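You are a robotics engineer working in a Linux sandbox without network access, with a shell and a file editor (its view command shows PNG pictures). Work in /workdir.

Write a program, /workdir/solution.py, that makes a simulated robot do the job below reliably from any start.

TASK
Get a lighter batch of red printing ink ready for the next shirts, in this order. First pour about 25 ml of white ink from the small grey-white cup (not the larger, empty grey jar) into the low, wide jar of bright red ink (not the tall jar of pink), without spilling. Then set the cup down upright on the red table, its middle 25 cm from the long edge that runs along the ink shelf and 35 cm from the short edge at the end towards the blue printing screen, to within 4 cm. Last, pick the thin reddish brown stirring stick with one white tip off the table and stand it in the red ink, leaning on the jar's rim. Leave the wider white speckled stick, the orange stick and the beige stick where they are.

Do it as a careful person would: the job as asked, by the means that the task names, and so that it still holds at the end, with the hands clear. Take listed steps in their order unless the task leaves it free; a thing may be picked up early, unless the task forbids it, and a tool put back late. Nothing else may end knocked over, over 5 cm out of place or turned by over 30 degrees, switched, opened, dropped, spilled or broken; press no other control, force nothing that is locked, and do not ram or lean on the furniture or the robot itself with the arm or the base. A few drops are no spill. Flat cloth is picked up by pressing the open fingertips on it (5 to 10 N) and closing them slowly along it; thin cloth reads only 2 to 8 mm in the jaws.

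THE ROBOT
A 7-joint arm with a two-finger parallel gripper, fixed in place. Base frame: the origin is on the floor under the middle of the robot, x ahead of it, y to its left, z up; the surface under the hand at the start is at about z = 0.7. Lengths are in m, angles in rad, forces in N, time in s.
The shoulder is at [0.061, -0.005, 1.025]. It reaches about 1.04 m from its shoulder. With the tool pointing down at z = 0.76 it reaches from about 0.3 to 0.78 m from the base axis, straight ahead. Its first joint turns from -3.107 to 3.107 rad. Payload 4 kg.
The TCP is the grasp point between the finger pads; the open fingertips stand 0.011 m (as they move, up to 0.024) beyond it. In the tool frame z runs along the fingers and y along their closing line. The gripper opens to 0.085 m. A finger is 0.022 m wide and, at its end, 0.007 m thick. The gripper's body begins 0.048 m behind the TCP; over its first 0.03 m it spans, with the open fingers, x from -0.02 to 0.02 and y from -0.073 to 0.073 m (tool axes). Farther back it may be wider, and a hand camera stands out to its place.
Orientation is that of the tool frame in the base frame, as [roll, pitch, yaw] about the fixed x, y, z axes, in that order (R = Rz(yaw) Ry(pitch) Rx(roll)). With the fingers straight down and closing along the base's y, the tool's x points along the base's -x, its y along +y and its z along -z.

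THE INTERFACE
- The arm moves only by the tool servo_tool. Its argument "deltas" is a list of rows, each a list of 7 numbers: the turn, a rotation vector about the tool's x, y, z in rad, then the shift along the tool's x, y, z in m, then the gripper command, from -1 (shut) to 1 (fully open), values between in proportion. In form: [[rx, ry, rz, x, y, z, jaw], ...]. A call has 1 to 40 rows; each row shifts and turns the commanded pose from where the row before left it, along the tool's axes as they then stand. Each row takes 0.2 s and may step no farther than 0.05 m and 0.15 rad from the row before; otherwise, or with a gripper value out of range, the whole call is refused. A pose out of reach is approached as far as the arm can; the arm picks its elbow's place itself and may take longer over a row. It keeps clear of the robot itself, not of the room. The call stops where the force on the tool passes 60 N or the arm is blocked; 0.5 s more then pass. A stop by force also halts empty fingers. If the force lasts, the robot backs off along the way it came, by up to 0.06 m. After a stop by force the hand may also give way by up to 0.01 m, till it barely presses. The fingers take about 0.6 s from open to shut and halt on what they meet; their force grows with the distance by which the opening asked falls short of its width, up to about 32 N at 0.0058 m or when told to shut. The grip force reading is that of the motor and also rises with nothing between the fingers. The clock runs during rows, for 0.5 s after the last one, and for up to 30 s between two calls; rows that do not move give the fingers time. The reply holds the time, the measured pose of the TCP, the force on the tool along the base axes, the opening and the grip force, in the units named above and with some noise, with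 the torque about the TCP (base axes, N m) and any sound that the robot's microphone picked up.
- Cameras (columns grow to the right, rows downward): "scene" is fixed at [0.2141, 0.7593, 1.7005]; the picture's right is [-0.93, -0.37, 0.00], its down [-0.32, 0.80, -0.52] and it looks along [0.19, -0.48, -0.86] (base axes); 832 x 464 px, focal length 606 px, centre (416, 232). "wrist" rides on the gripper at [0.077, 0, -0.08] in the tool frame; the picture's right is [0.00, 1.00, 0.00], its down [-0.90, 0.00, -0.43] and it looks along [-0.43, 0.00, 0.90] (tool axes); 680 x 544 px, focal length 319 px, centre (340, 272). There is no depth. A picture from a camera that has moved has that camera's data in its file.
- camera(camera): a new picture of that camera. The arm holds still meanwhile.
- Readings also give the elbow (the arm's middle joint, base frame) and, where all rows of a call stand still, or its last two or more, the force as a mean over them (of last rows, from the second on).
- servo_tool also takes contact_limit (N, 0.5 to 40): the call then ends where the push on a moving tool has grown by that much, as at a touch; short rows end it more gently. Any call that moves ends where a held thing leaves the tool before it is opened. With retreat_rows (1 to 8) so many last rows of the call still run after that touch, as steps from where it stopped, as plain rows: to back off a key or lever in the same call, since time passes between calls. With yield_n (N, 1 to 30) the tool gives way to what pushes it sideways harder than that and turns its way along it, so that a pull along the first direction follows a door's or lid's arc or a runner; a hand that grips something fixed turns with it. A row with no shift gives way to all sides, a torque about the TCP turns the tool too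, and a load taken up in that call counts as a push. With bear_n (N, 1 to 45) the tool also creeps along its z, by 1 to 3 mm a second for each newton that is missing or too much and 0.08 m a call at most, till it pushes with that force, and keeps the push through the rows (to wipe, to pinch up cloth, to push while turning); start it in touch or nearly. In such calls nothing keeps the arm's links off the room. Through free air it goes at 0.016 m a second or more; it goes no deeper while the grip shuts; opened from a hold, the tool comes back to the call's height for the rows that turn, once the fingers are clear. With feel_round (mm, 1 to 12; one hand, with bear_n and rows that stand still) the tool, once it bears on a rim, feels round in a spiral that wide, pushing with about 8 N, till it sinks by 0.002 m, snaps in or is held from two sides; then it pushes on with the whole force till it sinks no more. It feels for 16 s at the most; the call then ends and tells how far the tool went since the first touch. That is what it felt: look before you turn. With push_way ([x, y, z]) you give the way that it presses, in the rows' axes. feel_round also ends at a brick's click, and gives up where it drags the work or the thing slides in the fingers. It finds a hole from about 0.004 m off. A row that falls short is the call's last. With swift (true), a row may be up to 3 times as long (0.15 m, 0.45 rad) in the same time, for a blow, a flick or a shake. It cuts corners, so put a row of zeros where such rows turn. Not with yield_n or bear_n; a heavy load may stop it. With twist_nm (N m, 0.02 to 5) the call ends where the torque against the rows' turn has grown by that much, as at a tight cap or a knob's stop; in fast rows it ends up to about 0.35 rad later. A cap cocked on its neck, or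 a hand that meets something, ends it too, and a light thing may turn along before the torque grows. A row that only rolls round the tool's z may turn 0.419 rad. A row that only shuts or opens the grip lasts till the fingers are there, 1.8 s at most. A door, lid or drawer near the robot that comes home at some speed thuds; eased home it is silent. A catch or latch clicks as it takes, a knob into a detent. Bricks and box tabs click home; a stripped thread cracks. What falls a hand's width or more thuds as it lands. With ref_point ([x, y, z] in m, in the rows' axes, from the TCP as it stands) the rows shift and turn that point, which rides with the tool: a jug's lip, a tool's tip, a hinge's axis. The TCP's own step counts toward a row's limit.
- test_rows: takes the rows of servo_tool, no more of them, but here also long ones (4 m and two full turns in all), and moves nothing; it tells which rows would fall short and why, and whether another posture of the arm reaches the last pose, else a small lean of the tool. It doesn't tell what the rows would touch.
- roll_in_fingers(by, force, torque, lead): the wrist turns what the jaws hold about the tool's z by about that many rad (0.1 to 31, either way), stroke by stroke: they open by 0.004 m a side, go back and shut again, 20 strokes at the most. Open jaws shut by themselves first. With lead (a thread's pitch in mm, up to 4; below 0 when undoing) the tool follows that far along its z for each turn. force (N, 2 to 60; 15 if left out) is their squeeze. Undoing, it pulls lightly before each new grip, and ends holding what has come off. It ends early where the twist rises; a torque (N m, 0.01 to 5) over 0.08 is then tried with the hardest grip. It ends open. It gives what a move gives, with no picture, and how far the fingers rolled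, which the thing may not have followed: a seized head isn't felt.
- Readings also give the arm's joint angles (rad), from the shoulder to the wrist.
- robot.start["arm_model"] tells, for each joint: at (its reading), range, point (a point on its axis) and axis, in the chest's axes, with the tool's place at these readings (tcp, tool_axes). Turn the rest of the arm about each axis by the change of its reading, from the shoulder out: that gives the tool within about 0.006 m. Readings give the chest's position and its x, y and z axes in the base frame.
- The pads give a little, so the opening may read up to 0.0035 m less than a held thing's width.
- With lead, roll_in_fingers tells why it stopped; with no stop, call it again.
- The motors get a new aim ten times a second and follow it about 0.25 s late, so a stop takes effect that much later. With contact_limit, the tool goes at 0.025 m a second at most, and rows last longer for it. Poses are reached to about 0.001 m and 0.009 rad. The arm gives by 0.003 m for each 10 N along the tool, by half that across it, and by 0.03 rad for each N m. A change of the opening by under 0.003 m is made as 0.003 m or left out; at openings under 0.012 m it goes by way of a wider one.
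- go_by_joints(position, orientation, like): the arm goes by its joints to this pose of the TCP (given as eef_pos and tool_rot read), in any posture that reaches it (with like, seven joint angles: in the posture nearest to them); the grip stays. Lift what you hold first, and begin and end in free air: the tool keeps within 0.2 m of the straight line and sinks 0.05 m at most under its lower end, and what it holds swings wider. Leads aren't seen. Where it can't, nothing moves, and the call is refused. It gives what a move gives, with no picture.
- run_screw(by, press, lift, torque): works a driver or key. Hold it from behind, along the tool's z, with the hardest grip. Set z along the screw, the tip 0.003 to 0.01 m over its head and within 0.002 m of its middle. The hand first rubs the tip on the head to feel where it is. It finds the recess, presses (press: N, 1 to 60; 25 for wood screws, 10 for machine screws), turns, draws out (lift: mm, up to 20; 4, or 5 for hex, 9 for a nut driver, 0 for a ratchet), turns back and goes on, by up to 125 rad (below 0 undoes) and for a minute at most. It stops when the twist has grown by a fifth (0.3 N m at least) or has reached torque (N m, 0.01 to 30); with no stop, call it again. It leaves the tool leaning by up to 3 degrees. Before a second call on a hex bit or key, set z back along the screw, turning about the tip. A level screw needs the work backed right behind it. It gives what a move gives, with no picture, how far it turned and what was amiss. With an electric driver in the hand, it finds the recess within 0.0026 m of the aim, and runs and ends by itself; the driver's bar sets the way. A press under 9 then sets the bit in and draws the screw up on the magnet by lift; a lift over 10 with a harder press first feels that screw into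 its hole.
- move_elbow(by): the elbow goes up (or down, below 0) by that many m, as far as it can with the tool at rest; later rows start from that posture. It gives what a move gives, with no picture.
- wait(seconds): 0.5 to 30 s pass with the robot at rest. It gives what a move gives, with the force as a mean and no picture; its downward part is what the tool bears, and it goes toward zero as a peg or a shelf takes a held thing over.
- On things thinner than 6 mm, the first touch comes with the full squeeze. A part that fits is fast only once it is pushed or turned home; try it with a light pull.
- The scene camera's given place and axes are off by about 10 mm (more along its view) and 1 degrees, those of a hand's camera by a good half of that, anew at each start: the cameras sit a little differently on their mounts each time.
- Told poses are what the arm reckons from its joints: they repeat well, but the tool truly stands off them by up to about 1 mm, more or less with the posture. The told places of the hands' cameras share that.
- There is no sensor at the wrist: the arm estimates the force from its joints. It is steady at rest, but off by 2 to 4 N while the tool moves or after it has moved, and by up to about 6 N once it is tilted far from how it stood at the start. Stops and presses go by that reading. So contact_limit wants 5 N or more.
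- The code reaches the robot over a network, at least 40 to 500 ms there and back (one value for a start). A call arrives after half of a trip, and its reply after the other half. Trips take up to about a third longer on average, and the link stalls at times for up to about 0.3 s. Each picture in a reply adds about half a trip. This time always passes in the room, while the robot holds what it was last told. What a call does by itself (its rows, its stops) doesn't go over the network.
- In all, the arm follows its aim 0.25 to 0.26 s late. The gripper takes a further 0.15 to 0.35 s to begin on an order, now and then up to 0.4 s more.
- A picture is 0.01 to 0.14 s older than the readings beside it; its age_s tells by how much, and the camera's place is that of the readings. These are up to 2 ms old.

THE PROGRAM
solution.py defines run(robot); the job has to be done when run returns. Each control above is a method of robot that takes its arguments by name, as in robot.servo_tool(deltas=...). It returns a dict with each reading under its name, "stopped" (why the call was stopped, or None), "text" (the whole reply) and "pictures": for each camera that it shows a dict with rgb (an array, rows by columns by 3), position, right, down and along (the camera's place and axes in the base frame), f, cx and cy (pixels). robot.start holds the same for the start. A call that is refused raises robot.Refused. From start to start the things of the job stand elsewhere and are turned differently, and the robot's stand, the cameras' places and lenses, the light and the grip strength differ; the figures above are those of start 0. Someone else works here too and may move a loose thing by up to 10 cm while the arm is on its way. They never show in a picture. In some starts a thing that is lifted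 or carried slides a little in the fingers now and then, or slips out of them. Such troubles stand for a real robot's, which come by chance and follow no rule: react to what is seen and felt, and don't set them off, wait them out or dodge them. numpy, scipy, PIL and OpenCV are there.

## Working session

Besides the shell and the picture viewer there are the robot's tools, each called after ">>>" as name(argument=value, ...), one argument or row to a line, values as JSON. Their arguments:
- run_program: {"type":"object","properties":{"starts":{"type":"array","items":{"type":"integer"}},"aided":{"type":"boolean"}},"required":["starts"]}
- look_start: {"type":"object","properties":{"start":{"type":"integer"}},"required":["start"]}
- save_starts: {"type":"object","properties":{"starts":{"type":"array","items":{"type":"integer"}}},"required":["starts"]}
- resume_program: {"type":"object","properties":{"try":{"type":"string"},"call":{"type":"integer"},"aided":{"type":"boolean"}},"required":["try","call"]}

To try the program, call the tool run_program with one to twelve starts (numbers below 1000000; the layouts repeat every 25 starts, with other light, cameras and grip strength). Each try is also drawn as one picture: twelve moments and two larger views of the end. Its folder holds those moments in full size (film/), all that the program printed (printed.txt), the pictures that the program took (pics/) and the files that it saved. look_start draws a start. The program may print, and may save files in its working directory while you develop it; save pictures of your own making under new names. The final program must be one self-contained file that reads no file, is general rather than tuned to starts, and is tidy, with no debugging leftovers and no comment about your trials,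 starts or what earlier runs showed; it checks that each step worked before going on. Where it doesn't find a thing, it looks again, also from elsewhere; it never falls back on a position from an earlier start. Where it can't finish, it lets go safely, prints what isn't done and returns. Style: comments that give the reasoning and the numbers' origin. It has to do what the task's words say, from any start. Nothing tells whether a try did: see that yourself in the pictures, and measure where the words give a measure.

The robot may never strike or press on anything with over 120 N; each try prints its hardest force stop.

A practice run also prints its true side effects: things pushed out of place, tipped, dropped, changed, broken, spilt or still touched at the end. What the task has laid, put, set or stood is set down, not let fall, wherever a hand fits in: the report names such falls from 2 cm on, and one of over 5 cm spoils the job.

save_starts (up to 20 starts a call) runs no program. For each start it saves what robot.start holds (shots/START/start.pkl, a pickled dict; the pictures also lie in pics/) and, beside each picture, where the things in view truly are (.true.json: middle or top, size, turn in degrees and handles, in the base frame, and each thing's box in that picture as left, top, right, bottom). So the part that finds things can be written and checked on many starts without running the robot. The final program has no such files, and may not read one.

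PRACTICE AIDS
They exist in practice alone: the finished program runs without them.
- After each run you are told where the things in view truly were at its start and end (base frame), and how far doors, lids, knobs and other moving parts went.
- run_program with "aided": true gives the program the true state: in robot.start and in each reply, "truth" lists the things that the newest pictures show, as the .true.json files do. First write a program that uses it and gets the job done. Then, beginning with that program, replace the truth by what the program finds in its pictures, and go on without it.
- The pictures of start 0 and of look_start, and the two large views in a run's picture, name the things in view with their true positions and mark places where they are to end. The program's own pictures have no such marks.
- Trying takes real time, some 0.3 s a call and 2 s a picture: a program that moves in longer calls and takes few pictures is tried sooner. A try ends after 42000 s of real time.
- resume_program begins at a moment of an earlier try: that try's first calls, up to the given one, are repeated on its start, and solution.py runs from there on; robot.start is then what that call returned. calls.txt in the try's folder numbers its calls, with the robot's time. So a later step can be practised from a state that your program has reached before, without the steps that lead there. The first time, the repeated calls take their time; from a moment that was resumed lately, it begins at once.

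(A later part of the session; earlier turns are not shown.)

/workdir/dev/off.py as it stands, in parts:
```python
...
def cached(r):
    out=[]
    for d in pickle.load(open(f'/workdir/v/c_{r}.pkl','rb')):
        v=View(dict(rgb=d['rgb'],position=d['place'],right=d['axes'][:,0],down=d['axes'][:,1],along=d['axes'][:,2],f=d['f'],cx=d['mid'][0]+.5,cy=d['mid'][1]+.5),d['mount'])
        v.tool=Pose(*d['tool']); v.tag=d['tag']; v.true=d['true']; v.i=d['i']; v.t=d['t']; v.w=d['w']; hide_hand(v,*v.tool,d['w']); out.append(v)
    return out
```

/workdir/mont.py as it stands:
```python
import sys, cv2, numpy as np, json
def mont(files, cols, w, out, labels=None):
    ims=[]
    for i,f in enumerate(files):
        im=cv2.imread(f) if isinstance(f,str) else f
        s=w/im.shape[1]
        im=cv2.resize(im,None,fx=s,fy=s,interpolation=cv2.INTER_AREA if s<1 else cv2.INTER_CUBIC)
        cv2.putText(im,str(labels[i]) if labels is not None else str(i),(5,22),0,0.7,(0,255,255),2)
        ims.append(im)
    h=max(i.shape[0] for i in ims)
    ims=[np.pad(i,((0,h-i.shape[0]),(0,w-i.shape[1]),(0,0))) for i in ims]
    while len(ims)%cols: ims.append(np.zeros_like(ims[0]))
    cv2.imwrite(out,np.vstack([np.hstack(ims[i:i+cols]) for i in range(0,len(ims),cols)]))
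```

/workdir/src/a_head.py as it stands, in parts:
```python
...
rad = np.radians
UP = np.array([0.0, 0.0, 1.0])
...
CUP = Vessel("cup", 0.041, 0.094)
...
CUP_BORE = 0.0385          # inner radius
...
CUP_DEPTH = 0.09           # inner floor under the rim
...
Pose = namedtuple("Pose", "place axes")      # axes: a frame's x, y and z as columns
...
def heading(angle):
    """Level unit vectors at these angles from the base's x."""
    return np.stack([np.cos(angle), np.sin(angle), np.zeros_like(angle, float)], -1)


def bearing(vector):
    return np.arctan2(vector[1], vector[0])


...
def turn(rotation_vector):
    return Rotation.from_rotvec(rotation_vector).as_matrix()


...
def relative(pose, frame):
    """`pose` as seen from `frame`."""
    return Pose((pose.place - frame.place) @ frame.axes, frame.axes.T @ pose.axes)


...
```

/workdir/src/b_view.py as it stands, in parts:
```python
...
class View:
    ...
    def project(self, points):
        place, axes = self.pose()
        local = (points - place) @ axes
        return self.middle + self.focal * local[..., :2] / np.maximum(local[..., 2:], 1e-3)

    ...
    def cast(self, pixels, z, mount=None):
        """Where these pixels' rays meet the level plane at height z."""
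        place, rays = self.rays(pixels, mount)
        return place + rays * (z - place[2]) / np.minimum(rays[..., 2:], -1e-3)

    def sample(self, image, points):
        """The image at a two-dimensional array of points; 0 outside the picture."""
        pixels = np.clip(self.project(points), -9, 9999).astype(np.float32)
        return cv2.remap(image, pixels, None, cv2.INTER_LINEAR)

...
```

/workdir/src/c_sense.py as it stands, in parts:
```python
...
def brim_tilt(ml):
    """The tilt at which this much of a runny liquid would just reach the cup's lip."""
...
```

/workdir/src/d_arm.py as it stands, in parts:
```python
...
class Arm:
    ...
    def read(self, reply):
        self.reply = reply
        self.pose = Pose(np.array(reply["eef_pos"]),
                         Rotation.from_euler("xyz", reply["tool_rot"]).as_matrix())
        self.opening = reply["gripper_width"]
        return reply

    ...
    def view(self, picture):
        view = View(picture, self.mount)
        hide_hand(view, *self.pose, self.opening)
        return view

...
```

View /workdir/v/a.png

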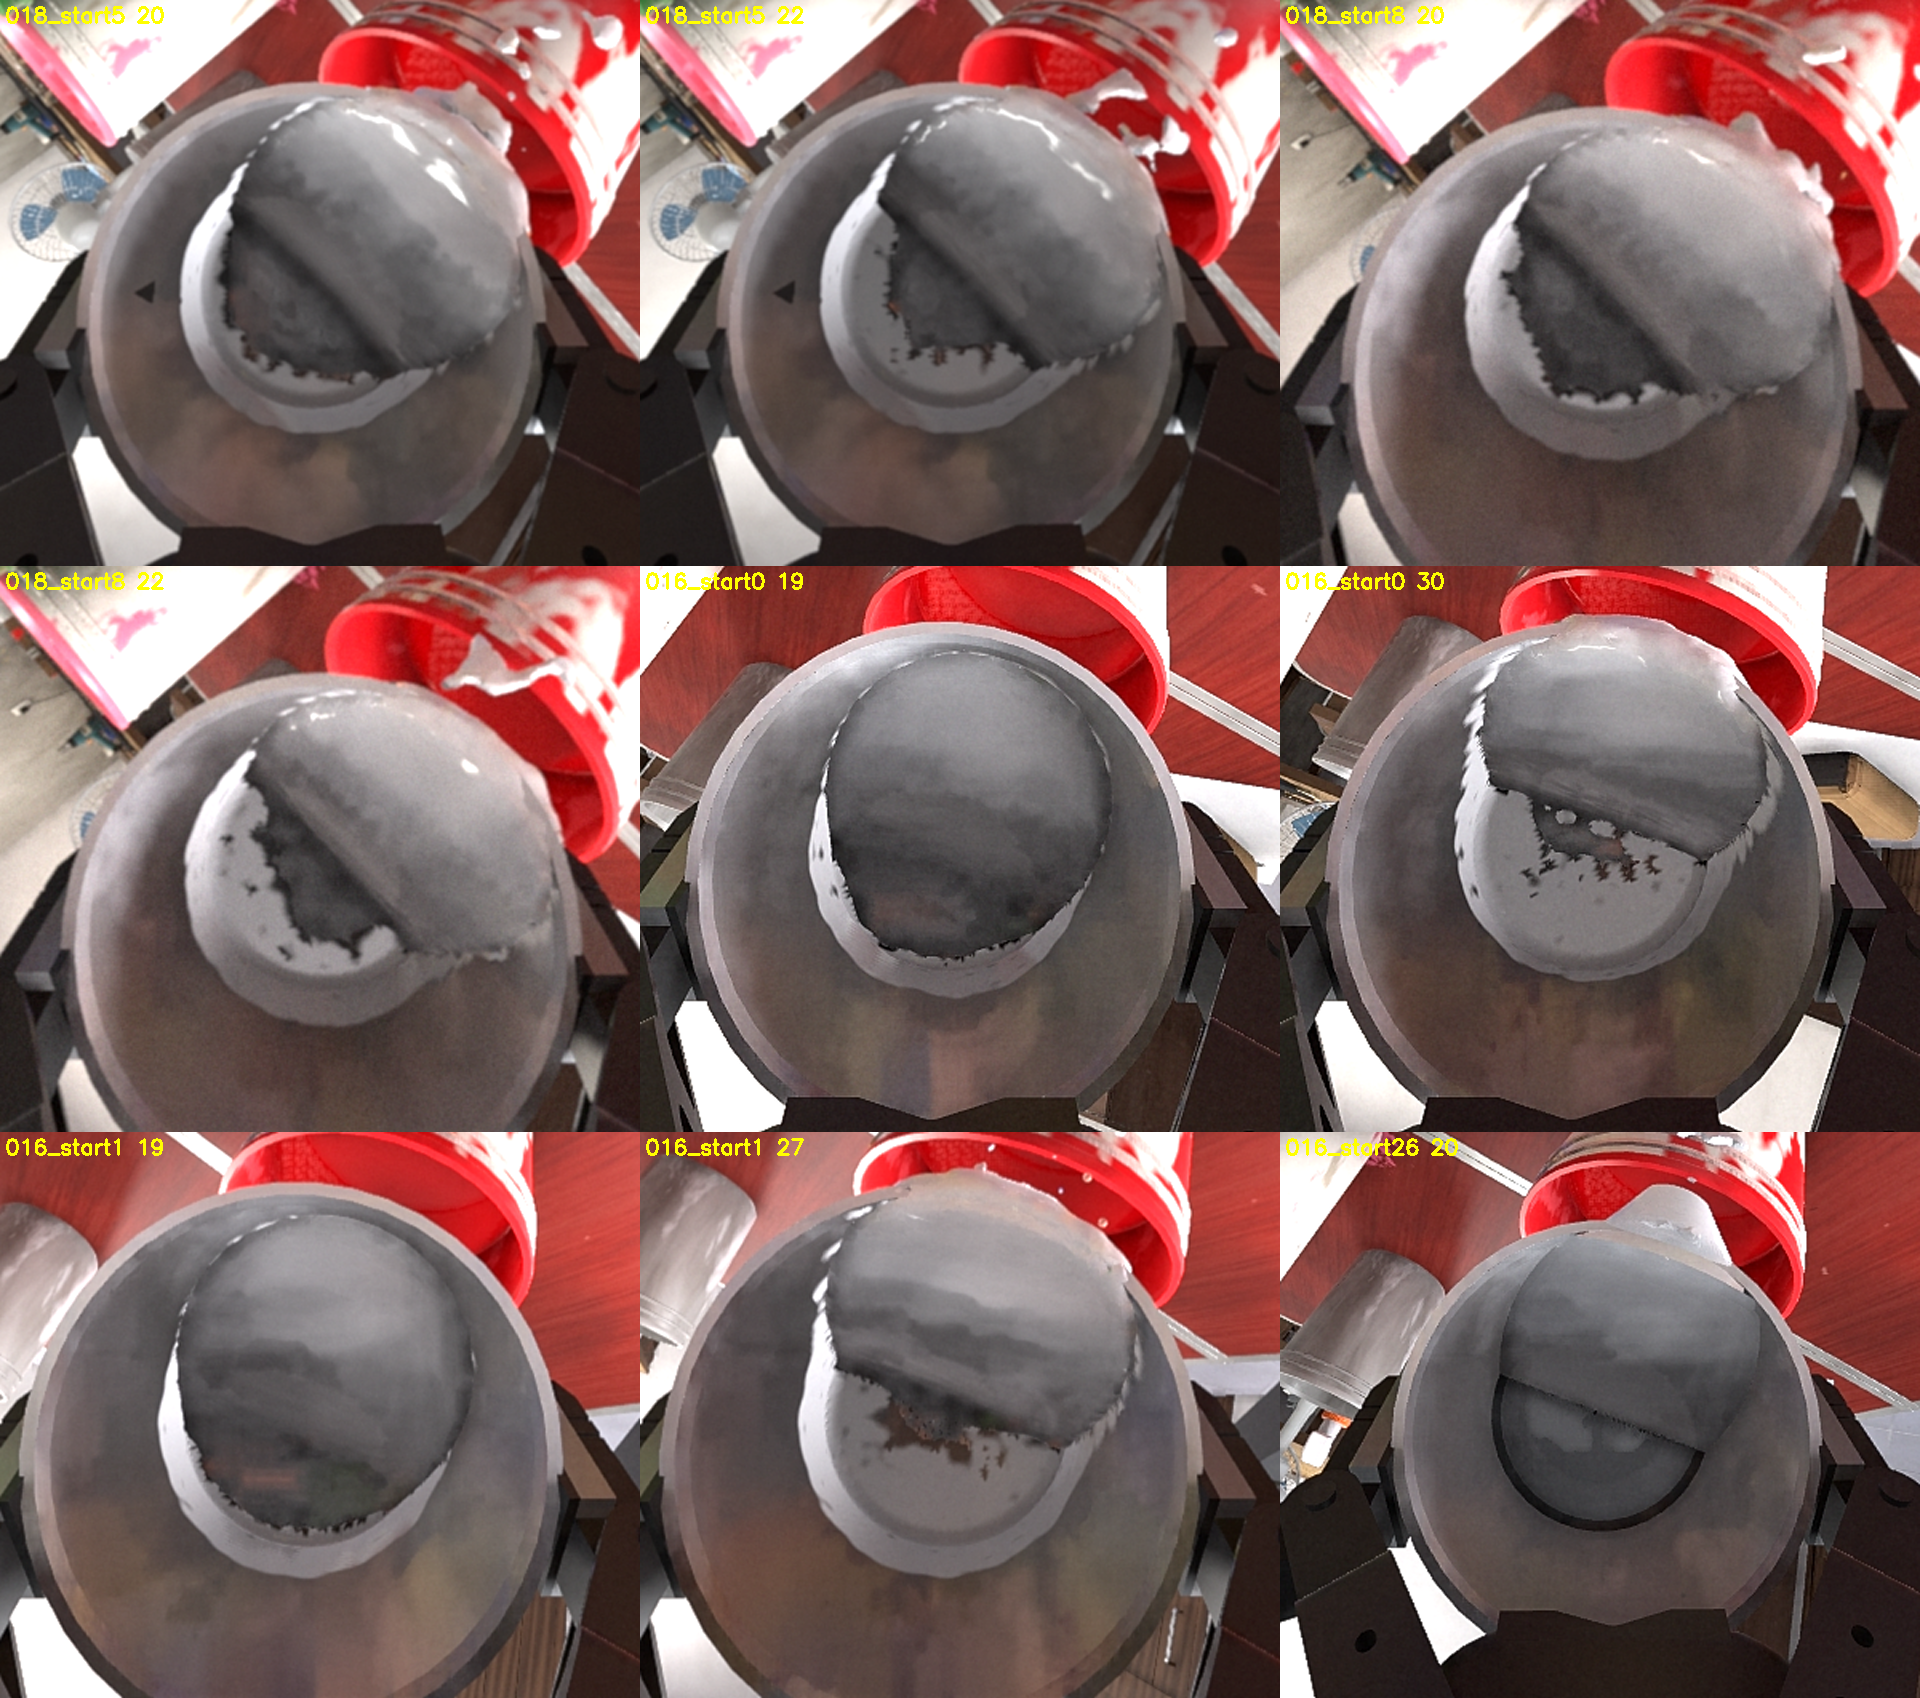

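```bash
cd /workdir && cat > dev/axis.py <<'E'
import copy
def seen_from(view, frame):
    other = copy.copy(view)
    other.told_place, other.told_axes = relative(Pose(view.told_place, view.told_axes), frame)
    return other

def across(view, image, middles, radius, outward, gap=0.0006):
    """How much the image rises across circles round these middles, going outward."""
    rings = middles[:, None] + radius * outward
    return view.sample(image, rings + gap * outward) - view.sample(image, rings - gap * outward)

def fit_circle(view, middle, radius, outward):
    points = middle + (radius + np.linspace(-0.0012, 0.0012, 31))[:, None] * outward[:, None]
    steepness = np.linalg.norm(ndimage.gaussian_filter1d(view.sample(view.rgb, points), 3, axis=1, order=1), axis=-1)
    pixels = view.project(points[np.arange(len(points)), steepness.argmax(1)])
    def misses(c):
        return np.linalg.norm((view.cast(pixels, c[2]) - c)[:, :2], axis=1) - radius
    middle = least_squares(misses, middle, loss="cauchy", f_scale=0.0002, x_scale=0.001).x
    return middle, np.mean(abs(misses(middle)) < 0.0004)

def held_rim2(view, lip=None):
    image = np.log(cv2.GaussianBlur(view.rgb, (0, 0), 0.7) + 30)
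    outward = heading(rad(np.arange(-140, 141, 3.0)))
    if lip is not None: outward = outward[outward @ heading(lip) < np.cos(rad(LIPX))]
    middles = np.mgrid[-10:11, -2:3, -16:5].reshape(3, -1).T * 0.001
    outer, inner = (np.tanh(np.linalg.norm(across(view, image, middles, r, outward), axis=-1) / 0.2).mean(1) for r in (CUP.radius, CUP_BORE))
    k = (outer + inner).argmax()
    m, good = fit_circle(view, middles[k], CUP.radius, outward)
    return m, good, outer[k], inner[k]
LIPX=35
def arc(view, rim, depth, back, sign, half=60):
    image = cv2.GaussianBlur(view.rgb.mean(-1), (0, 0), 0.8)
    outward = heading(back + rad(np.arange(-half, half+1, 2.0)))
    middles = rim + np.linspace(-0.1, 0.25, 176)[:, None] * [depth, 0, 0] - depth * UP
    rise = sign * across(view, image, middles, CUP_BORE, outward)
    wide = sign * across(view, np.log(image+10), middles, CUP_BORE, outward, 0.0018)
    k = (rise.mean(1)).argmax()
    return np.median(wide[k]), np.arctan2(middles[k, 0] - rim[0], depth)
def ink2(view, rim):
    outward = heading(rad(np.arange(0, 360, 4.0)))
    image = np.log(cv2.GaussianBlur(view.rgb.mean(-1), (0, 0), 0.7) + 20)
    best=(-1,None)
    for depth in np.arange(0.03, CUP_DEPTH, 0.0015):
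        part=(np.mgrid[-8:17, -5:6, 0:1] * 0.0005).reshape(3, -1).T + rim - depth*UP
        sc = np.tanh(abs(across(view, image, part, CUP_BORE, outward,0.0005)) / 0.1).mean(1)
        if sc.max()>best[0]: best=(sc.max(),part[sc.argmax()])
    middle, good = fit_circle(view, best[1], CUP_BORE, outward)
    return 1e6 * np.pi * CUP_BORE ** 2 * (CUP_DEPTH - rim[2] + middle[2]), good, middle
E
cat > t43.py <<'E'
exec(open('dev/off.py').read()); exec(open('dev/axis.py').read())
for r in sys.argv[1:]:
    V=cached(r); fills=[]; print(r); hold=None; n=0
    for v in V:
        t=v.true; t0=time.process_time()
        if hold is None:
            way=bearing(v.tool.axes[:,1])+np.pi/2
            hold=relative(v.tool,Pose(v.tool.place+0.021*UP,turn(way*UP)))
        ax=v.tool.axes@hold.axes.T; cup=Pose(v.tool.place-ax@hold.place,ax); tilt=np.degrees(np.arccos(min(1,ax[2,2])))
        if 'check_cup' in v.tag:
            m,good,o,i=held_rim2(seen_from(v,cup)); rim=cup.place+ax@m
            g,gg,mid=ink2(seen_from(v,cup),m)
            if '_run_code' not in v.tag: hold=relative(v.tool,Pose(rim,ax)); fills.append(g); fill=np.median(fills)
            print('  up',f'{relative(v.tool,Pose(rim,ax)).place[2]*1e3:.1f} {good:.2f} | {g:.1f} {gg:.2f}',np.round(np.degrees((mid-m)[:2]/(m-mid)[2]),1),t and t['tilt'],end=';')
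        else:
            n+=1
            if n==1: print()
            if n>2 and n%3: continue
            d=CUP_DEPTH-fill*1e-6/np.pi/CUP_BORE**2; tot=0
            for it in range(3):
                back=bearing(UP@cup.axes); w=seen_from(v,cup); m,good,o,i=held_rim2(w,back+np.pi if tilt>45 else None)
                a=arc(w,m,d,back,-1); b=arc(w,m,CUP_DEPTH,back,1)
                if it==0: paste=a[0]>0.1; a0=a[0]
                best=a if paste else b
                cup=Pose(cup.place+cup.axes@m,cup.axes@turn([0,-best[1],0]))
            print(f'   {v.i} cmd {tilt:.1f} est {np.degrees(np.arccos(cup.axes[2,2])):.1f} true {t and t["tilt"]} hold {np.round(relative(v.tool,cup).place*1e3,1)} {good:.2f} film {a0:.2f} floor {b[0]:.2f} last {np.degrees(best[1]):.1f}')
    print()
E
python3 t43.py $(ls runs | grep -E '^01[68]') > v/1.txt & python3 t43.py $(ls runs | grep -E '^017') > v/2.txt; wait; cat v/1.txt v/2.txt
```

```text
016_start0
  up -20.7 0.96 | 139.1 0.89 [ 0.  -0.1] 0;  up -20.2 0.94 | 139.4 0.84 [ 0.1 -0.1] 0;  up -20.6 0.96 | 138.8 0.81 [ 0.  -0.1] 1;
   19 cmd 69.5 est 68.7 true 69 hold [  0.1   0.  -20.8] 0.90 film 0.37 floor 0.59 last 0.0
   20 cmd 69.2 est 68.6 true 69 hold [  0.5  -0.3 -21.8] 0.92 film 0.37 floor 0.66 last 0.0
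   21 cmd 71.4 est 70.6 true 71 hold [ -0.2  -0.2 -21.7] 0.90 film 0.37 floor 0.69 last 0.1
   24 cmd 74.2 est 73.6 true 74 hold [  0.1  -0.1 -21.6] 0.93 film 0.39 floor 0.66 last 0.0
   27 cmd 80.2 est 79.6 true 80 hold [  0.2  -0.2 -21.8] 0.93 film 0.46 floor 0.33 last 0.0
   30 cmd 80.2 est 74.5 true 80 hold [ -0.2  -0.2 -22. ] 0.87 film 0.44 floor 0.03 last 0.2
  up -20.4 0.95 | 71.6 0.66 [ 0.2 -0.9] 0;
016_start1
  up -20.9 0.96 | 141.6 0.87 [ 0.  -0.1] 0;  up -21.1 0.96 | 141.3 0.88 [ 0.1 -0.1] 0;  up -20.5 0.96 | 140.2 0.77 [ 0.1 -0.1] 0;
   19 cmd 68.8 est 68.2 true 69 hold [ -1.1   0.7 -19.8] 0.93 film 0.47 floor 0.33 last 0.0
   20 cmd 69.9 est 69.4 true 70 hold [ -1.    0.5 -19.9] 0.92 film 0.44 floor 0.58 last 0.0
   21 cmd 70.6 est 70.1 true 71 hold [ -1.1   0.5 -19.4] 0.87 film 0.41 floor 0.58 last 0.0
   24 cmd 74.0 est 73.3 true 74 hold [ -1.1   0.6 -19.7] 0.86 film 0.43 floor 0.57 last 0.0
   27 cmd 79.2 est 78.4 true 79 hold [ -1.1   0.6 -19.6] 0.89 film 0.50 floor 0.19 last 0.0
   30 cmd 79.2 est 78.4 true 79 hold [ -1.1   0.6 -19.6] 0.89 film 0.51 floor 0.16 last 0.0
  up -20.5 0.94 | 68.4 0.54 [-0.1  0.4] 0;
016_start26
  up -20.7 0.98 | 145.9 0.81 [0. 0.] 0;  up -20.8 0.96 | 145.8 0.84 [-0.1  0. ] 0;  up -20.8 0.98 | 145.3 0.77 [0.  0.1] 0;
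   19 cmd 66.8 est 57.5 true 67 hold [ -1.4  -1.  -20.4] 0.72 film 0.41 floor 0.03 last 0.0
   20 cmd 71.0 est 61.9 true 71 hold [ -1.4  -1.  -20.5] 0.70 film 0.28 floor 0.07 last -0.1
   21 cmd 71.1 est 61.9 true 71 hold [ -1.3  -1.1 -20.5] 0.67 film 0.36 floor 0.05 last -0.1
   24 cmd 71.1 est 61.8 true 71 hold [ -1.4  -1.  -20.5] 0.64 film 0.34 floor 0.08 last 0.1
  up -20.8 0.98 | 104.8 0.69 [0.9 0.1] 0;
016_start27
  up -17.5 0.94 | 127.3 0.81 [ 0.2 -0.1] 0;  up -17.8 0.95 | 127.4 0.82 [ 0.1 -0.2] 0;  up -17.7 0.97 | 127.4 0.77 [ 0.3 -0.1] 0;
   19 cmd 71.4 est 70.8 true 71 hold [ -1.5   0.5 -17.3] 0.93 film 0.48 floor 0.22 last 0.0
   20 cmd 72.0 est 71.5 true 72 hold [ -1.5   0.3 -16.8] 0.93 film 0.49 floor 0.07 last 0.0
   21 cmd 73.0 est 72.5 true 73 hold [ -1.5   0.7 -17.2] 0.92 film 0.50 floor 0.04 last 0.0
   24 cmd 76.1 est 69.1 true 76 hold [ -3.3   1.1 -20.4] 0.46 film 0.51 floor 0.01 last -0.8
   27 cmd 79.2 est 78.6 true 79 hold [ -1.5   0.7 -17.2] 0.90 film 0.52 floor 0.02 last 0.0
   30 cmd 83.7 est 83.1 true 84 hold [ -1.4   0.7 -16.8] 0.94 film 0.51 floor 0.01 last 0.0
   33 cmd 83.7 est 83.1 true 84 hold [ -1.4   0.7 -16.9] 0.94 film 0.52 floor 0.01 last 0.0
  up -18.1 0.98 | 61.0 0.60 [ 0.5 -1.3] 0;
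018_start1
  up -20.5 0.94 | 141.1 0.87 [ 0.  -0.1] 0;  up -20.6 0.94 | 141.6 0.90 [ 0.  -0.6] 0;  up -20.6 0.95 | 141.3 0.88 [-0.1 -0.7] 0;  up -20.2 0.95 | 141.6 0.89 [ 0.3 -0.6] 0;  up -19.6 0.91 | 140.6 0.76 [ 0.2 -0.5] 0;
   27 cmd 40.3 est 40.6 true 40 hold [  0.3   0.7 -19.5] 0.93 film -0.03 floor 0.20 last 0.0
   28 cmd 77.0 est 73.3 true 72 hold [  0.5   0.6 -18.2] 0.85 film -0.04 floor 0.47 last 0.0
   29 cmd 77.0 est 73.3 true 72 hold [  0.4   0.6 -18.3] 0.90 film -0.03 floor 0.47 last 0.0
   32 cmd 77.0 est 73.3 true 72 hold [  0.4   0.7 -18.2] 0.89 film -0.04 floor 0.45 last 0.0
  up -15.1 0.87 | 99.2 0.86 [ 7.2 -1.5] 8;  up -15.2 0.89 | 98.7 0.84 [ 7.2 -1.4] 8;
018_start3
  up -21.4 0.94 | 131.8 0.82 [-0.1 -0.1] 0;  up -21.7 0.93 | 131.7 0.89 [-0.1 -0.1] 0;  up -21.4 0.89 | 129.7 0.83 [-0.7 -0.4] 1;
   19 cmd 39.7 est 40.2 true 40 hold [ -1.3   1.6 -19.7] 0.90 film 0.14 floor -0.04 last 0.0
   20 cmd 80.5 est 81.1 true 81 hold [ -1.7   0.9 -19.6] 0.86 film 0.56 floor 0.35 last 0.0
   21 cmd 80.5 est 81.1 true 81 hold [ -1.7   0.9 -19.6] 0.84 film 0.57 floor 0.05 last 0.0
   24 cmd 80.5 est 81.1 true 81 hold [ -1.7   0.9 -19.6] 0.84 film 0.55 floor -0.02 last 0.0
  up -20.4 0.93 | 85.7 0.83 [0.9 1.1] 1;  up -20.4 0.90 | 85.0 0.79 [0.8 1.2] 1;
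018_start5
  up -19.4 0.95 | 134.4 0.81 [0.2 0.6] 0;  up -19.5 0.94 | 135.3 0.81 [0.1 0.6] 0;  up -19.5 0.90 | 135.3 0.80 [0.3 0.4] 0;
   19 cmd 40.0 est 40.1 true 40 hold [ -1.8  -0.3 -20. ] 0.88 film 0.22 floor 0.64 last 0.0
   20 cmd 77.8 est 77.8 true 78 hold [ -1.1  -0.4 -19.4] 0.86 film 0.48 floor 0.29 last 0.0
   21 cmd 77.8 est 77.8 true 78 hold [ -1.1  -0.4 -19.4] 0.87 film 0.47 floor 0.27 last 0.0
   24 cmd 77.8 est 77.8 true 78 hold [ -1.1  -0.3 -19.4] 0.84 film 0.44 floor 0.23 last 0.0
   27 cmd 77.8 est 77.9 true 78 hold [ -1.1  -0.3 -19.4] 0.83 film 0.42 floor 0.20 last -0.1
  up -19.6 0.95 | 94.4 0.74 [ 0.7 -0.6] 0;  up -19.6 0.94 | 86.3 0.68 [0.6 0.4] 0;
018_start6
  up -20.2 0.97 | 110.7 0.90 [ 0.1 -0. ] 0;  up -19.9 0.95 | 111.4 0.91 [0.1 0. ] 0;  up -17.6 0.93 | 109.8 0.88 [0.5 0.5] 1;
   19 cmd 39.8 est 39.1 true 39 hold [ -0.9  -0.1 -17.6] 0.90 film 0.14 floor 0.01 last 0.0
   20 cmd 78.5 est 77.9 true 78 hold [  0.3   0.3 -18.7] 0.93 film 0.54 floor 0.32 last 0.0
   21 cmd 78.5 est 77.9 true 78 hold [  0.1   0.3 -18.7] 0.92 film 0.53 floor 0.32 last 0.0
   24 cmd 78.5 est 77.9 true 78 hold [  0.2   0.3 -18.7] 0.92 film 0.50 floor 0.32 last -0.1
  up -17.8 0.95 | 100.5 0.81 [1.3 1.5] 1;  up -17.7 0.94 | 85.4 0.60 [1.2 0.7] 1;
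018_start8
  up -22.4 0.91 | 129.9 0.74 [0.1 0.5] 0;  up -22.0 0.93 | 130.5 0.71 [0.2 0.4] 0;  up -22.4 0.95 | 135.1 0.80 [ 0.2 -0. ] 0;
   19 cmd 39.6 est 37.8 true 38 hold [ -0.   -0.6 -20.6] 0.88 film 0.34 floor 0.61 last 0.0
   20 cmd 78.3 est 76.5 true 76 hold [ -0.4  -0.7 -20.6] 0.80 film 0.50 floor 0.17 last 0.1
   21 cmd 78.3 est 76.5 true 76 hold [ -0.4  -0.7 -20.6] 0.84 film 0.47 floor 0.10 last 0.0
   24 cmd 78.3 est 76.5 true 76 hold [ -0.4  -0.7 -20.6] 0.84 film 0.48 floor 0.07 last 0.0
  up -21.2 0.90 | 85.9 0.56 [2.3 0.1] 2;  up -21.1 0.90 | 99.9 0.54 [ 1.9 -0.3] 2;
018_start9
  up -20.1 0.94 | 143.0 0.79 [ 0. -0.] 0;  up -19.9 0.95 | 143.1 0.84 [ 0.1 -0.2] 0;  up -19.9 0.87 | 135.3 0.77 [0.4 0.2] 0;
   19 cmd 40.0 est 39.5 true 40 hold [ -1.    0.9 -20.7] 0.84 film 0.34 floor 0.77 last 0.0
   20 cmd 73.5 est 73.2 true 73 hold [ -0.1  -0.1 -21.5] 0.90 film 0.42 floor 0.33 last 0.0
   21 cmd 73.6 est 73.2 true 73 hold [ -0.2  -0.  -21.5] 0.87 film 0.40 floor 0.30 last 0.0
   24 cmd 73.6 est 73.2 true 73 hold [ -0.2  -0.  -21.5] 0.89 film 0.34 floor 0.25 last 0.0
  up -19.4 0.95 | 96.2 0.62 [0.8 0.2] 0;  up -19.4 0.95 | 99.9 0.60 [ 0.1 -1.1] 0;
017_start2
  up -20.2 0.87 | 137.2 0.71 [0.8 0.4] 0;  up -20.3 0.91 | 147.9 0.89 [ 0.3 -0. ] 0;  up -20.1 0.88 | 147.5 0.90 [0.4 0. ] 0;
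   20 cmd 56.1 est 55.5 true 56 hold [  0.    0.1 -20.8] 0.86 film 0.47 floor 0.59 last 0.0
  up -20.3 0.90 | 139.7 0.58 [0.4 0.4] 0;
017_start3
  up -22.0 0.95 | 131.3 0.86 [-0.2 -0.1] 0;  up -22.4 0.95 | 131.7 0.92 [-0.1 -0.1] 0;  up -22.2 0.89 | 129.7 0.86 [-0.3 -0.3] 0;
   19 cmd 58.0 est 58.1 true 58 hold [ -1.5   1.1 -21.3] 0.84 film 0.46 floor 0.63 last 0.0
   20 cmd 59.9 est 59.9 true 60 hold [ -0.9   0.8 -21.2] 0.93 film 0.48 floor 0.49 last 0.0
   21 cmd 61.9 est 62.0 true 62 hold [ -1.5   1.1 -21.4] 0.91 film 0.44 floor 0.50 last 0.0
   24 cmd 68.1 est 68.1 true 68 hold [ -1.3   1.5 -21.1] 0.93 film 0.44 floor 0.50 last 0.0
   27 cmd 73.9 est 73.9 true 74 hold [ -1.4   1.2 -21. ] 0.87 film 0.48 floor 0.52 last 0.0
   30 cmd 77.0 est 77.0 true 77 hold [ -1.4   1.4 -21.1] 0.93 film 0.48 floor 0.46 last 0.0
  up -22.1 0.96 | 116.4 0.79 [0.8 0.3] 0;
017_start4
  up -19.3 0.91 | 132.9 0.90 [ 0.1 -0.2] 0;  up -19.6 0.96 | 133.0 0.86 [ 0.1 -0.2] 0;  up -19.6 0.96 | 115.5 0.63 [0.7 0.1] 0;
   20 cmd 57.0 est 56.9 true 57 hold [ -0.7  -1.7 -20.2] 0.89 film 0.24 floor 0.57 last 0.0
  up -18.1 0.91 | 124.0 0.57 [ 0.8 -0.2] 1;
017_start5
  up -19.5 0.98 | 134.9 0.81 [0.3 0.4] 0;  up -19.5 0.97 | 135.7 0.82 [0.3 0.4] 0;  up -19.5 0.96 | 136.9 0.79 [0.2 0.2] 0;
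   19 cmd 55.8 est 56.0 true 56 hold [ -1.7  -0.7 -19.4] 0.96 film 0.38 floor 0.79 last 0.0
   20 cmd 57.9 est 58.2 true 58 hold [ -1.4  -0.5 -19.6] 0.97 film 0.37 floor 0.35 last 0.0
   21 cmd 59.7 est 60.2 true 60 hold [ -1.4  -0.6 -20.1] 0.96 film 0.42 floor 0.07 last 0.0
   24 cmd 66.0 est 66.2 true 66 hold [ -0.9  -0.9 -19.7] 0.87 film 0.36 floor 0.50 last 0.0
   27 cmd 71.7 est 72.0 true 72 hold [ -1.4  -0.7 -19.1] 0.87 film 0.39 floor 0.19 last 0.0
   30 cmd 74.7 est 75.0 true 75 hold [ -1.4  -0.8 -19.2] 0.90 film 0.38 floor 0.19 last 0.0
  up -19.5 0.98 | 94.8 0.68 [ 0.7 -0.4] 0;
017_start6
  up -20.0 0.95 | 110.9 0.88 [ 0.  -0.1] 0;  up -19.9 0.96 | 111.1 0.91 [0.  0.1] 0;  up -19.6 0.95 | 110.9 0.78 [0.1 0.1] 0;
   19 cmd 60.5 est 44.2 true 54 hold [  0.3   0.8 -19.7] 0.50 film 0.26 floor -0.01 last 0.0
   20 cmd 62.5 est 46.4 true 57 hold [  0.1   0.8 -19.6] 0.54 film 0.26 floor -0.00 last 0.0
   21 cmd 64.4 est 39.5 true 58 hold [ -0.1   1.2 -20.7] 0.39 film 0.28 floor 0.04 last 3.3
   24 cmd 70.2 est 52.6 true 64 hold [  1.4   1.  -19.3] 0.50 film 0.28 floor 0.07 last 1.3
   27 cmd 76.2 est 59.6 true 70 hold [  0.1   0.6 -19.7] 0.47 film 0.29 floor 0.05 last 0.2
  up -19.0 0.83 | 83.5 0.76 [6.4 0.7] 6;
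017_start7
  up -20.6 0.89 | 149.3 0.76 [0.1 0.2] 0;  up -21.0 0.89 | 150.0 0.80 [0.1 0.1] 0;  up -21.1 0.91 | 149.7 0.82 [0.1 0.2] 0;
   19 cmd 55.6 est 55.5 true 56 hold [ -0.4   0.9 -21.7] 0.86 film 0.44 floor 0.81 last 0.0
  up -20.7 0.90 | 136.6 0.63 [-0.5  0.7] 0;
017_start8
  up -22.4 0.94 | 128.8 0.74 [0.  0.5] 0;  up -21.7 0.93 | 129.8 0.76 [0.1 0.4] 0;  up -21.3 0.87 | 135.4 0.88 [1.  0.1] 1;
   19 cmd 57.0 est 49.8 true 49 hold [  2.4  -0.3 -14.8] 0.59 film -0.01 floor 0.29 last 0.1
   20 cmd 59.0 est 51.8 true 51 hold [  2.5  -0.4 -15.2] 0.69 film -0.01 floor 0.30 last 0.0
   21 cmd 60.9 est 53.4 true 53 hold [  3.   -0.2 -16.3] 0.57 film -0.01 floor 0.31 last 0.3
   24 cmd 66.8 est 59.5 true 59 hold [  3.   -0.3 -15.1] 0.66 film -0.02 floor 0.32 last 0.0
   27 cmd 72.6 est 65.6 true 65 hold [  1.6  -0.4 -14.4] 0.61 film -0.03 floor 0.34 last 0.0
  up -16.7 0.76 | 150.9 0.57 [ 8.4 -0.1] 9;
017_start9
  up -20.2 0.94 | 143.9 0.88 [-0.1  0. ] 0;  up -20.3 0.96 | 143.5 0.84 [ 0.1 -0.2] 0;  up -20.9 0.93 | 138.7 0.81 [0.3 0.1] 0;
   19 cmd 55.6 est 55.2 true 56 hold [ -0.5  -0.4 -21.1] 0.85 film 0.36 floor 0.89 last 0.0
   20 cmd 57.9 est 57.5 true 58 hold [ -0.5  -0.1 -21.1] 0.79 film 0.32 floor 0.71 last 0.1
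   21 cmd 59.8 est 59.6 true 60 hold [ -0.2   0.1 -21.1] 0.76 film 0.30 floor 0.70 last -0.1
   24 cmd 65.7 est 65.3 true 66 hold [ -0.3   0.1 -21. ] 0.92 film 0.30 floor 0.67 last 0.0
   27 cmd 71.6 est 71.1 true 71 hold [  0.1  -0.1 -21.3] 0.85 film 0.33 floor 0.57 last 0.1
   30 cmd 74.8 est 74.5 true 75 hold [ -0.3   0.2 -20.6] 0.92 film 0.35 floor 0.55 last 0.0
  up -18.8 0.93 | 69.1 0.57 [2. 1.] 2;
```

```bash
cd /workdir && cat > dev/axis.py <<'E'
import copy
def seen_from(view, frame):
    other = copy.copy(view)
    other.told_place, other.told_axes = relative(Pose(view.told_place, view.told_axes), frame)
    return other

def across(view, image, middles, radius, outward, gap=0.0006):
    """How much the image rises across circles round these middles, going outward."""
    rings = middles[:, None] + radius * outward
    return view.sample(image, rings + gap * outward) - view.sample(image, rings - gap * outward)

def fit_circle(view, middle, radius, outward, share=1.0):
    points = middle + (radius + np.linspace(0.0015, -0.0015, 31))[:, None] * outward[:, None]
    steep = np.linalg.norm(ndimage.gaussian_filter1d(view.sample(view.rgb, points), 3, axis=1, order=1), axis=-1)
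    peaks = (steep == ndimage.maximum_filter1d(steep, 5, axis=1)) & (steep >= share * steep.max(1, keepdims=True))
    pixels = view.project(points[np.arange(len(points)), peaks.argmax(1)])
    def misses(c):
        return np.linalg.norm((view.cast(pixels, c[2]) - c)[:, :2], axis=1) - radius
    middle = least_squares(misses, middle, loss="cauchy", f_scale=0.0002, x_scale=0.001).x
    return middle, np.mean(abs(misses(middle)) < 0.0004)

def held_rim2(view, lip=None):
    image = np.log(cv2.GaussianBlur(view.rgb, (0, 0), 0.7) + 30)
    outward = heading(rad(np.arange(-140, 141, 3.0)))
    if lip is not None: outward = outward[outward @ heading(lip) < np.cos(rad(LIPX))]
    middles = np.mgrid[-10:11, -2:3, -16:5].reshape(3, -1).T * 0.001
    outer, inner = (np.tanh(np.linalg.norm(across(view, image, middles, r, outward), axis=-1) / 0.2).mean(1) for r in (CUP.radius, CUP_BORE))
    k = (outer + inner).argmax()
    m, good = fit_circle(view, middles[k], CUP.radius, outward)
    return m, good, outer[k], inner[k]
LIPX=35
def arc(view, rim, depth, back, sign, half=60):
    image = cv2.GaussianBlur(view.rgb.mean(-1), (0, 0), 0.8)
    outward = heading(back + rad(np.arange(-half, half+1, 2.0)))
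    middles = rim + np.linspace(-0.1, 0.25, 176)[:, None] * [depth, 0, 0] - depth * UP
    rise = sign * across(view, image, middles, CUP_BORE, outward)
    k = (rise.mean(1)).argmax()
    a,b,c=np.log(view.sample(image, middles[k]+(CUP_BORE+np.array([-0.0015,0.0015,0.005]))[:,None,None]*outward)+10)
    return np.median(a-np.maximum(b,c)) if sign<0 else np.median(b-a), np.arctan2(middles[k, 0] - rim[0], depth)
def ink2(view, rim):
    outward = heading(rad(np.arange(0, 360, 4.0)))
    image = np.log(cv2.GaussianBlur(view.rgb.mean(-1), (0, 0), 0.7) + 20)
    best=(-1,None)
    for depth in np.arange(0.03, CUP_DEPTH, 0.0015):
        part=(np.mgrid[-8:21, -5:6, 0:1] * 0.0005).reshape(3, -1).T + rim - depth*UP
        on,out = (np.tanh(abs(across(view, image, part, r, outward,0.0005)) / 0.1).mean(1) for r in (CUP_BORE,CUP_BORE+0.0015))
        sc=on-out
        if sc.max()>best[0]: best=(sc.max(),part[sc.argmax()])
    middle, good = fit_circle(view, best[1], CUP_BORE, outward, SHARE)
    return 1e6 * np.pi * CUP_BORE ** 2 * (CUP_DEPTH - rim[2] + middle[2]), good, middle
SHARE=0.4
E
sed -i 's/b=arc(w,m,CUP_DEPTH,back,1)/b=arc(w,m,0.084,back,1)/; s/if n>2 and n%3: continue/if n>1 and n%6: continue/' t43.py
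python3 t43.py $(ls runs | grep -E '^01[68]') > v/1.txt & python3 t43.py $(ls runs | grep -E '^017') > v/2.txt; wait; cat v/1.txt v/2.txt
```

```text
016_start0
  up -20.7 0.96 | 139.2 0.90 [ 0.  -0.1] 0;  up -20.2 0.95 | 139.5 0.87 [ 0.1 -0.1] 0;  up -20.6 0.95 | 138.8 0.81 [ 0.  -0.1] 1;
   19 cmd 69.5 est 68.7 true 69 hold [  0.1   0.1 -20.9] 0.89 film 0.33 floor 0.55 last 0.0
   24 cmd 74.2 est 73.6 true 74 hold [  0.   -0.1 -21.6] 0.93 film 0.31 floor 0.67 last 0.0
   30 cmd 80.2 est 74.5 true 80 hold [ -0.1  -0.2 -22. ] 0.82 film 0.38 floor 0.01 last 0.1
  up -20.4 0.95 | 102.2 0.56 [ 1.9 -0.9] 0;
016_start1
  up -20.9 0.96 | 141.7 0.87 [ 0.  -0.1] 0;  up -21.1 0.96 | 141.4 0.87 [ 0.  -0.2] 0;  up -20.5 0.95 | 140.7 0.81 [ 0.  -0.2] 0;
   19 cmd 68.8 est 68.2 true 69 hold [ -1.1   0.8 -19.8] 0.89 film 0.43 floor 0.44 last 0.0
   24 cmd 74.0 est 73.2 true 74 hold [ -1.1   0.6 -19.7] 0.82 film 0.38 floor 0.51 last 0.0
   30 cmd 79.2 est 78.4 true 79 hold [ -1.1   0.6 -19.6] 0.85 film 0.42 floor 0.15 last 0.0
  up -20.5 0.95 | 90.6 0.51 [ 2.5 -0.8] 0;
016_start26
  up -20.7 0.98 | 145.9 0.87 [ 0. -0.] 0;  up -20.8 0.95 | 146.0 0.87 [-0.1 -0. ] 0;  up -20.8 0.97 | 145.3 0.79 [0.  0.1] 0;
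   19 cmd 66.8 est 66.6 true 67 hold [ -0.3  -0.8 -20. ] 0.85 film -0.11 floor 0.70 last 0.0
   24 cmd 71.1 est 71.0 true 71 hold [ -0.3  -0.9 -19.9] 0.72 film -0.12 floor 0.73 last 0.0
  up -20.8 0.98 | 112.2 0.83 [ 0.6 -0.2] 0;
016_start27
  up -17.5 0.93 | 127.5 0.88 [ 0.1 -0.1] 0;  up -17.8 0.95 | 127.4 0.86 [ 0.1 -0.2] 0;  up -17.7 0.97 | 127.2 0.88 [ 0.3 -0.1] 0;
   19 cmd 71.4 est 70.8 true 71 hold [ -1.5   0.5 -17.3] 0.89 film 0.34 floor -0.00 last 0.0
   24 cmd 76.1 est 75.3 true 76 hold [ -0.6   0.9 -17.4] 0.90 film 0.42 floor 0.01 last -2.3
   30 cmd 83.7 est 83.1 true 84 hold [ -1.4   0.7 -16.9] 0.93 film 0.44 floor 0.02 last 0.0
  up -18.1 0.98 | 91.9 0.44 [ 1.7 -0.4] 0;
018_start1
  up -20.5 0.91 | 141.3 0.87 [ 0.  -0.1] 0;  up -20.6 0.94 | 141.7 0.91 [ 0.  -0.6] 0;  up -20.6 0.94 | 141.4 0.89 [-0.1 -0.7] 0;  up -20.2 0.91 | 141.6 0.91 [ 0.3 -0.6] 0;  up -19.5 0.93 | 141.3 0.78 [ 0.1 -0.6] 0;
   27 cmd 40.3 est 39.5 true 40 hold [  0.2   0.7 -19.6] 0.85 film -0.10 floor 0.15 last 0.1
   32 cmd 77.0 est 72.2 true 72 hold [  0.3   0.8 -18.4] 0.79 film -0.07 floor 0.46 last 0.0
  up -15.1 0.82 | 100.1 0.81 [ 7.2 -1.5] 8;  up -15.1 0.84 | 99.9 0.81 [ 7.2 -1.5] 8;
018_start3
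  up -21.4 0.94 | 132.7 0.83 [-0.1 -0. ] 0;  up -21.7 0.93 | 132.5 0.97 [-0.1 -0. ] 0;  up -21.4 0.86 | 130.2 0.83 [-0.7 -0.4] 1;
   19 cmd 39.7 est 40.8 true 40 hold [ -1.3   1.6 -19.6] 0.90 film 0.09 floor -0.01 last 0.0
   24 cmd 80.5 est 81.0 true 81 hold [ -1.7   0.9 -19.6] 0.83 film 0.53 floor 0.04 last 0.0
  up -20.4 0.91 | 86.2 0.81 [0.9 1.1] 1;  up -20.4 0.88 | 94.7 0.56 [1.2 0.8] 1;
018_start5
  up -19.4 0.93 | 135.5 0.81 [0.2 0.5] 0;  up -19.5 0.90 | 142.0 0.76 [-0.1  0.1] 0;  up -19.5 0.88 | 142.6 0.81 [-0.1  0.1] 0;
   19 cmd 40.0 est 39.7 true 40 hold [ -1.8  -0.3 -20. ] 0.86 film 0.13 floor 0.71 last 0.1
   24 cmd 77.8 est 77.5 true 78 hold [ -1.1  -0.3 -19.4] 0.80 film 0.38 floor 0.22 last 0.0
  up -19.6 0.95 | 95.1 0.64 [ 0.7 -0.6] 0;  up -19.6 0.94 | 99.0 0.66 [ 0.8 -0.2] 0;
018_start6
  up -20.2 0.95 | 111.0 0.90 [ 0.1 -0. ] 0;  up -19.9 0.94 | 111.6 0.91 [0.1 0. ] 0;  up -17.6 0.93 | 111.3 0.83 [0.5 0.5] 1;
   19 cmd 39.8 est 39.1 true 39 hold [ -0.9  -0.1 -17.6] 0.90 film 0.14 floor -0.08 last 0.0
   24 cmd 78.5 est 77.8 true 78 hold [  0.1   0.3 -18.7] 0.90 film 0.50 floor 0.17 last 0.0
  up -17.8 0.88 | 113.6 0.68 [0.8 0.7] 1;  up -17.7 0.91 | 112.4 0.61 [1.6 1.1] 1;
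018_start8
  up -22.4 0.90 | 132.2 0.70 [0.3 0.4] 0;  up -22.0 0.93 | 136.2 0.78 [ 0.2 -0. ] 0;  up -22.4 0.93 | 135.2 0.79 [ 0.2 -0. ] 0;
   19 cmd 39.6 est 37.5 true 38 hold [ -0.1  -0.6 -20.7] 0.85 film 0.26 floor 0.66 last 0.0
   24 cmd 78.3 est 76.1 true 76 hold [ -0.4  -0.7 -20.6] 0.79 film 0.42 floor 0.06 last 0.0
  up -21.2 0.88 | 127.1 0.49 [1.3 0.5] 2;  up -21.2 0.88 | 127.6 0.60 [0.8 0.1] 2;
018_start9
  up -20.1 0.94 | 144.4 0.81 [-0.1  0. ] 0;  up -19.9 0.94 | 144.0 0.83 [ 0.  -0.2] 0;  up -19.9 0.89 | 144.3 0.86 [-0.1 -0.1] 0;
   19 cmd 40.0 est 39.5 true 40 hold [ -1.    0.9 -20.7] 0.84 film 0.30 floor 0.81 last 0.0
   24 cmd 73.6 est 73.1 true 73 hold [ -0.2  -0.  -21.5] 0.86 film 0.23 floor 0.23 last 0.0
  up -19.4 0.93 | 141.2 0.52 [-0.7  0. ] 0;  up -19.4 0.93 | 141.7 0.41 [-0.9  0.5] 0;
017_start2
  up -20.2 0.86 | 138.4 0.77 [0.8 0.3] 0;  up -20.3 0.91 | 148.0 0.87 [ 0.3 -0. ] 0;  up -20.1 0.85 | 147.6 0.90 [0.4 0. ] 0;
   20 cmd 56.1 est 55.5 true 56 hold [  0.    0.2 -20.8] 0.86 film 0.36 floor 0.80 last 0.0
  up -20.3 0.87 | 155.9 0.53 [ 0.2 -0.6] 0;
017_start3
  up -22.0 0.96 | 132.4 0.86 [-0.1 -0. ] 0;  up -22.4 0.95 | 132.2 0.97 [-0.1 -0.1] 0;  up -22.2 0.88 | 129.8 0.81 [-0.3 -0.3] 0;
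   19 cmd 58.0 est 58.1 true 58 hold [ -1.5   1.1 -21.3] 0.87 film 0.35 floor 0.69 last 0.0
   24 cmd 68.1 est 68.1 true 68 hold [ -1.3   1.5 -21.1] 0.90 film 0.34 floor 0.51 last 0.0
   30 cmd 77.0 est 76.9 true 77 hold [ -1.4   1.4 -21.1] 0.84 film 0.42 floor 0.45 last 0.0
  up -22.1 0.95 | 127.3 0.48 [0.7 0.1] 0;
017_start4
  up -19.3 0.90 | 133.1 0.90 [ 0.1 -0.2] 0;  up -19.6 0.95 | 133.1 0.86 [ 0.1 -0.2] 0;  up -19.6 0.95 | 131.6 0.71 [-0.  -0.4] 0;
   20 cmd 57.0 est 56.9 true 57 hold [ -0.7  -1.7 -20.2] 0.86 film 0.20 floor 0.58 last 0.0
  up -18.2 0.90 | 130.3 0.74 [ 1. -0.] 1;
017_start5
  up -19.5 0.98 | 139.3 0.73 [0.2 0.1] 0;  up -19.5 0.97 | 141.5 0.73 [-0.  0.] 0;  up -19.4 0.95 | 140.2 0.77 [0.  0.1] 0;
   19 cmd 55.8 est 55.7 true 56 hold [ -1.7  -0.7 -19.4] 0.92 film 0.33 floor 0.80 last 0.0
   24 cmd 66.0 est 65.9 true 66 hold [ -0.9  -0.9 -19.7] 0.83 film 0.26 floor 0.53 last -0.1
   30 cmd 74.7 est 74.7 true 75 hold [ -1.4  -0.8 -19.3] 0.85 film 0.31 floor 0.18 last 0.0
  up -19.5 0.94 | 116.3 0.60 [ 2.  -0.5] 0;
017_start6
  up -20.0 0.94 | 111.3 0.82 [ 0.  -0.1] 0;  up -19.9 0.95 | 111.5 0.88 [0.  0.1] 0;  up -19.7 0.95 | 111.4 0.80 [0.1 0. ] 0;
   19 cmd 60.5 est 53.7 true 54 hold [  0.7   0.9 -18.9] 0.81 film -0.14 floor 0.36 last 0.0
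   24 cmd 70.2 est 63.4 true 64 hold [  0.4   0.9 -18.9] 0.83 film -0.08 floor 0.44 last 0.0
  up -19.1 0.83 | 87.8 0.71 [6.6 0.3] 6;
017_start7
  up -20.6 0.89 | 150.0 0.80 [0.  0.2] 0;  up -21.0 0.89 | 150.0 0.79 [0.1 0.1] 0;  up -21.1 0.88 | 150.0 0.81 [0.1 0.2] 0;
   19 cmd 55.6 est 55.5 true 56 hold [ -0.4   0.9 -21.7] 0.82 film 0.35 floor 0.85 last 0.0
  up -20.7 0.87 | 141.8 0.59 [-0.2  0.6] 0;
017_start8
  up -22.4 0.93 | 135.8 0.72 [ 0.2 -0.1] 0;  up -21.7 0.91 | 135.7 0.78 [ 0.3 -0.1] 0;  up -21.4 0.84 | 135.1 0.89 [1.  0.1] 1;
   19 cmd 57.0 est 48.1 true 49 hold [  2.3  -0.3 -15.3] 0.59 film -0.06 floor 0.28 last 0.0
   24 cmd 66.8 est 57.8 true 59 hold [  2.9  -0.4 -15.5] 0.61 film -0.08 floor 0.32 last -0.1
  up -16.9 0.76 | 142.5 0.64 [ 8.6 -0.4] 9;
017_start9
  up -20.2 0.94 | 144.4 0.86 [-0.2  0. ] 0;  up -20.3 0.95 | 144.4 0.83 [ 0.  -0.1] 0;  up -20.9 0.93 | 143.1 0.76 [ 0. -0.] 0;
   19 cmd 55.6 est 55.2 true 56 hold [ -0.5  -0.4 -21.1] 0.80 film 0.30 floor 0.90 last 0.0
   24 cmd 65.7 est 65.2 true 66 hold [ -0.3   0.1 -21. ] 0.82 film 0.24 floor 0.65 last 0.0
   30 cmd 74.8 est 74.4 true 75 hold [ -0.3   0.2 -20.6] 0.82 film 0.28 floor 0.55 last 0.0
  up -18.8 0.91 | 103.9 0.62 [ 3.2 -0.3] 2;
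```

```bash
cd /workdir && cat > t44.py <<'E'
exec(open('dev/off.py').read())
from mont import mont
ims=[];lab=[]
for r in ['016_start26','018_start1','017_start6','017_start8','018_start5','018_start9']:
    v=cached(r)[-1]; ims.append(np.clip(v.rgb[210:500,190:490,::-1]*1.4,0,255).astype(np.uint8).copy()); lab.append(f"{r} {v.i}")
mont(ims,3,500,'v/a.png',lab)
for f in (80,90,100,110,120,130,140,150): print(f,round(np.degrees(brim_tilt(f)),1),end='; ')
for r in ['016_start26','017_start6','017_start8']:
    print(r,[(v.t,v.true and v.true['tilt']) for v in cached(r)[2:]])
E
python3 t44.py; cat runs/018_start[1359]/printed.txt | grep fill; grep -A12 ' 1[0-9][0-9]\.' runs/018_start3/calls.txt | head -0; tail -32 runs/018_start3/calls.txt | cut -c1-110
```

```text
80 68.4; 90 66.6; 100 65.0; 110 63.4; 120 61.8; 130 60.3; 140 58.8; 150 57.4; 016_start26 [(94.6, 0), (101.0, 67), (103.7, 71), (105.3, 71), (106.9, 71), (108.5, 71), (110.0, 71), (111.6, 71), (116.7, 0)]
017_start6 [(99.4, 0), (105.4, 54), (106.6, 57), (107.8, 58), (109.1, 60), (110.4, 62), (111.6, 64), (112.8, 66), (114.1, 68), (115.3, 70), (127.6, 6)]
017_start8 [(101.7, 1), (108.1, 49), (109.5, 51), (111.0, 53), (112.7, 55), (114.2, 57), (115.7, 59), (117.2, 61), (118.7, 63), (120.2, 65), (134.6, 9)]
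fill 155.3 brim 56.7 tilt 76.6 true 72 grip 36.7 F 1.1:0 2.7:14 4.1:18 5.7:21 7.1:23 8.6:23
fill 148.2 brim 57.7 tilt 80.5 true 81 grip 20.8 F 1.1:0 2.3:10 3.6:15 4.9:21 6.1:24 7.4:30 8.7:28
fill 160.3 brim 56.0 tilt 77.8 true 78 grip 26.4 F 1.0:0 2.1:9 3.3:16 4.4:20 5.6:24 6.7:30 7.8:32 8.9:34
fill 160.1 brim 56.0 tilt 73.6 true 73 grip 32.1 F 1.2:0 2.9:-2 4.5:1 6.2:5 8.0:9
31 90.6 s servo_tool
32 91.7 s wait
33 91.9 s camera
34 95.6 s servo_tool
35 95.7 s camera
36 96.8 s test_rows
37 97.0 s test_rows
38 100.0 s servo_tool
39 100.2 s camera
40 101.3 s camera
41 104.7 s servo_tool
42 104.8 s camera
43 106.9 s servo_tool
44 108.0 s servo_tool
45 108.1 s camera
46 109.2 s servo_tool
47 109.4 s camera
48 110.5 s servo_tool
49 110.6 s camera
50 111.8 s servo_tool
51 111.9 s camera
52 113.0 s servo_tool
53 113.2 s camera
54 114.3 s servo_tool
55 114.4 s camera
56 115.6 s servo_tool
57 115.7 s camera
58 119.3 s servo_tool
59 122.5 s wait
60 122.6 s camera
61 126.8 s wait
62 126.9 s camera
```

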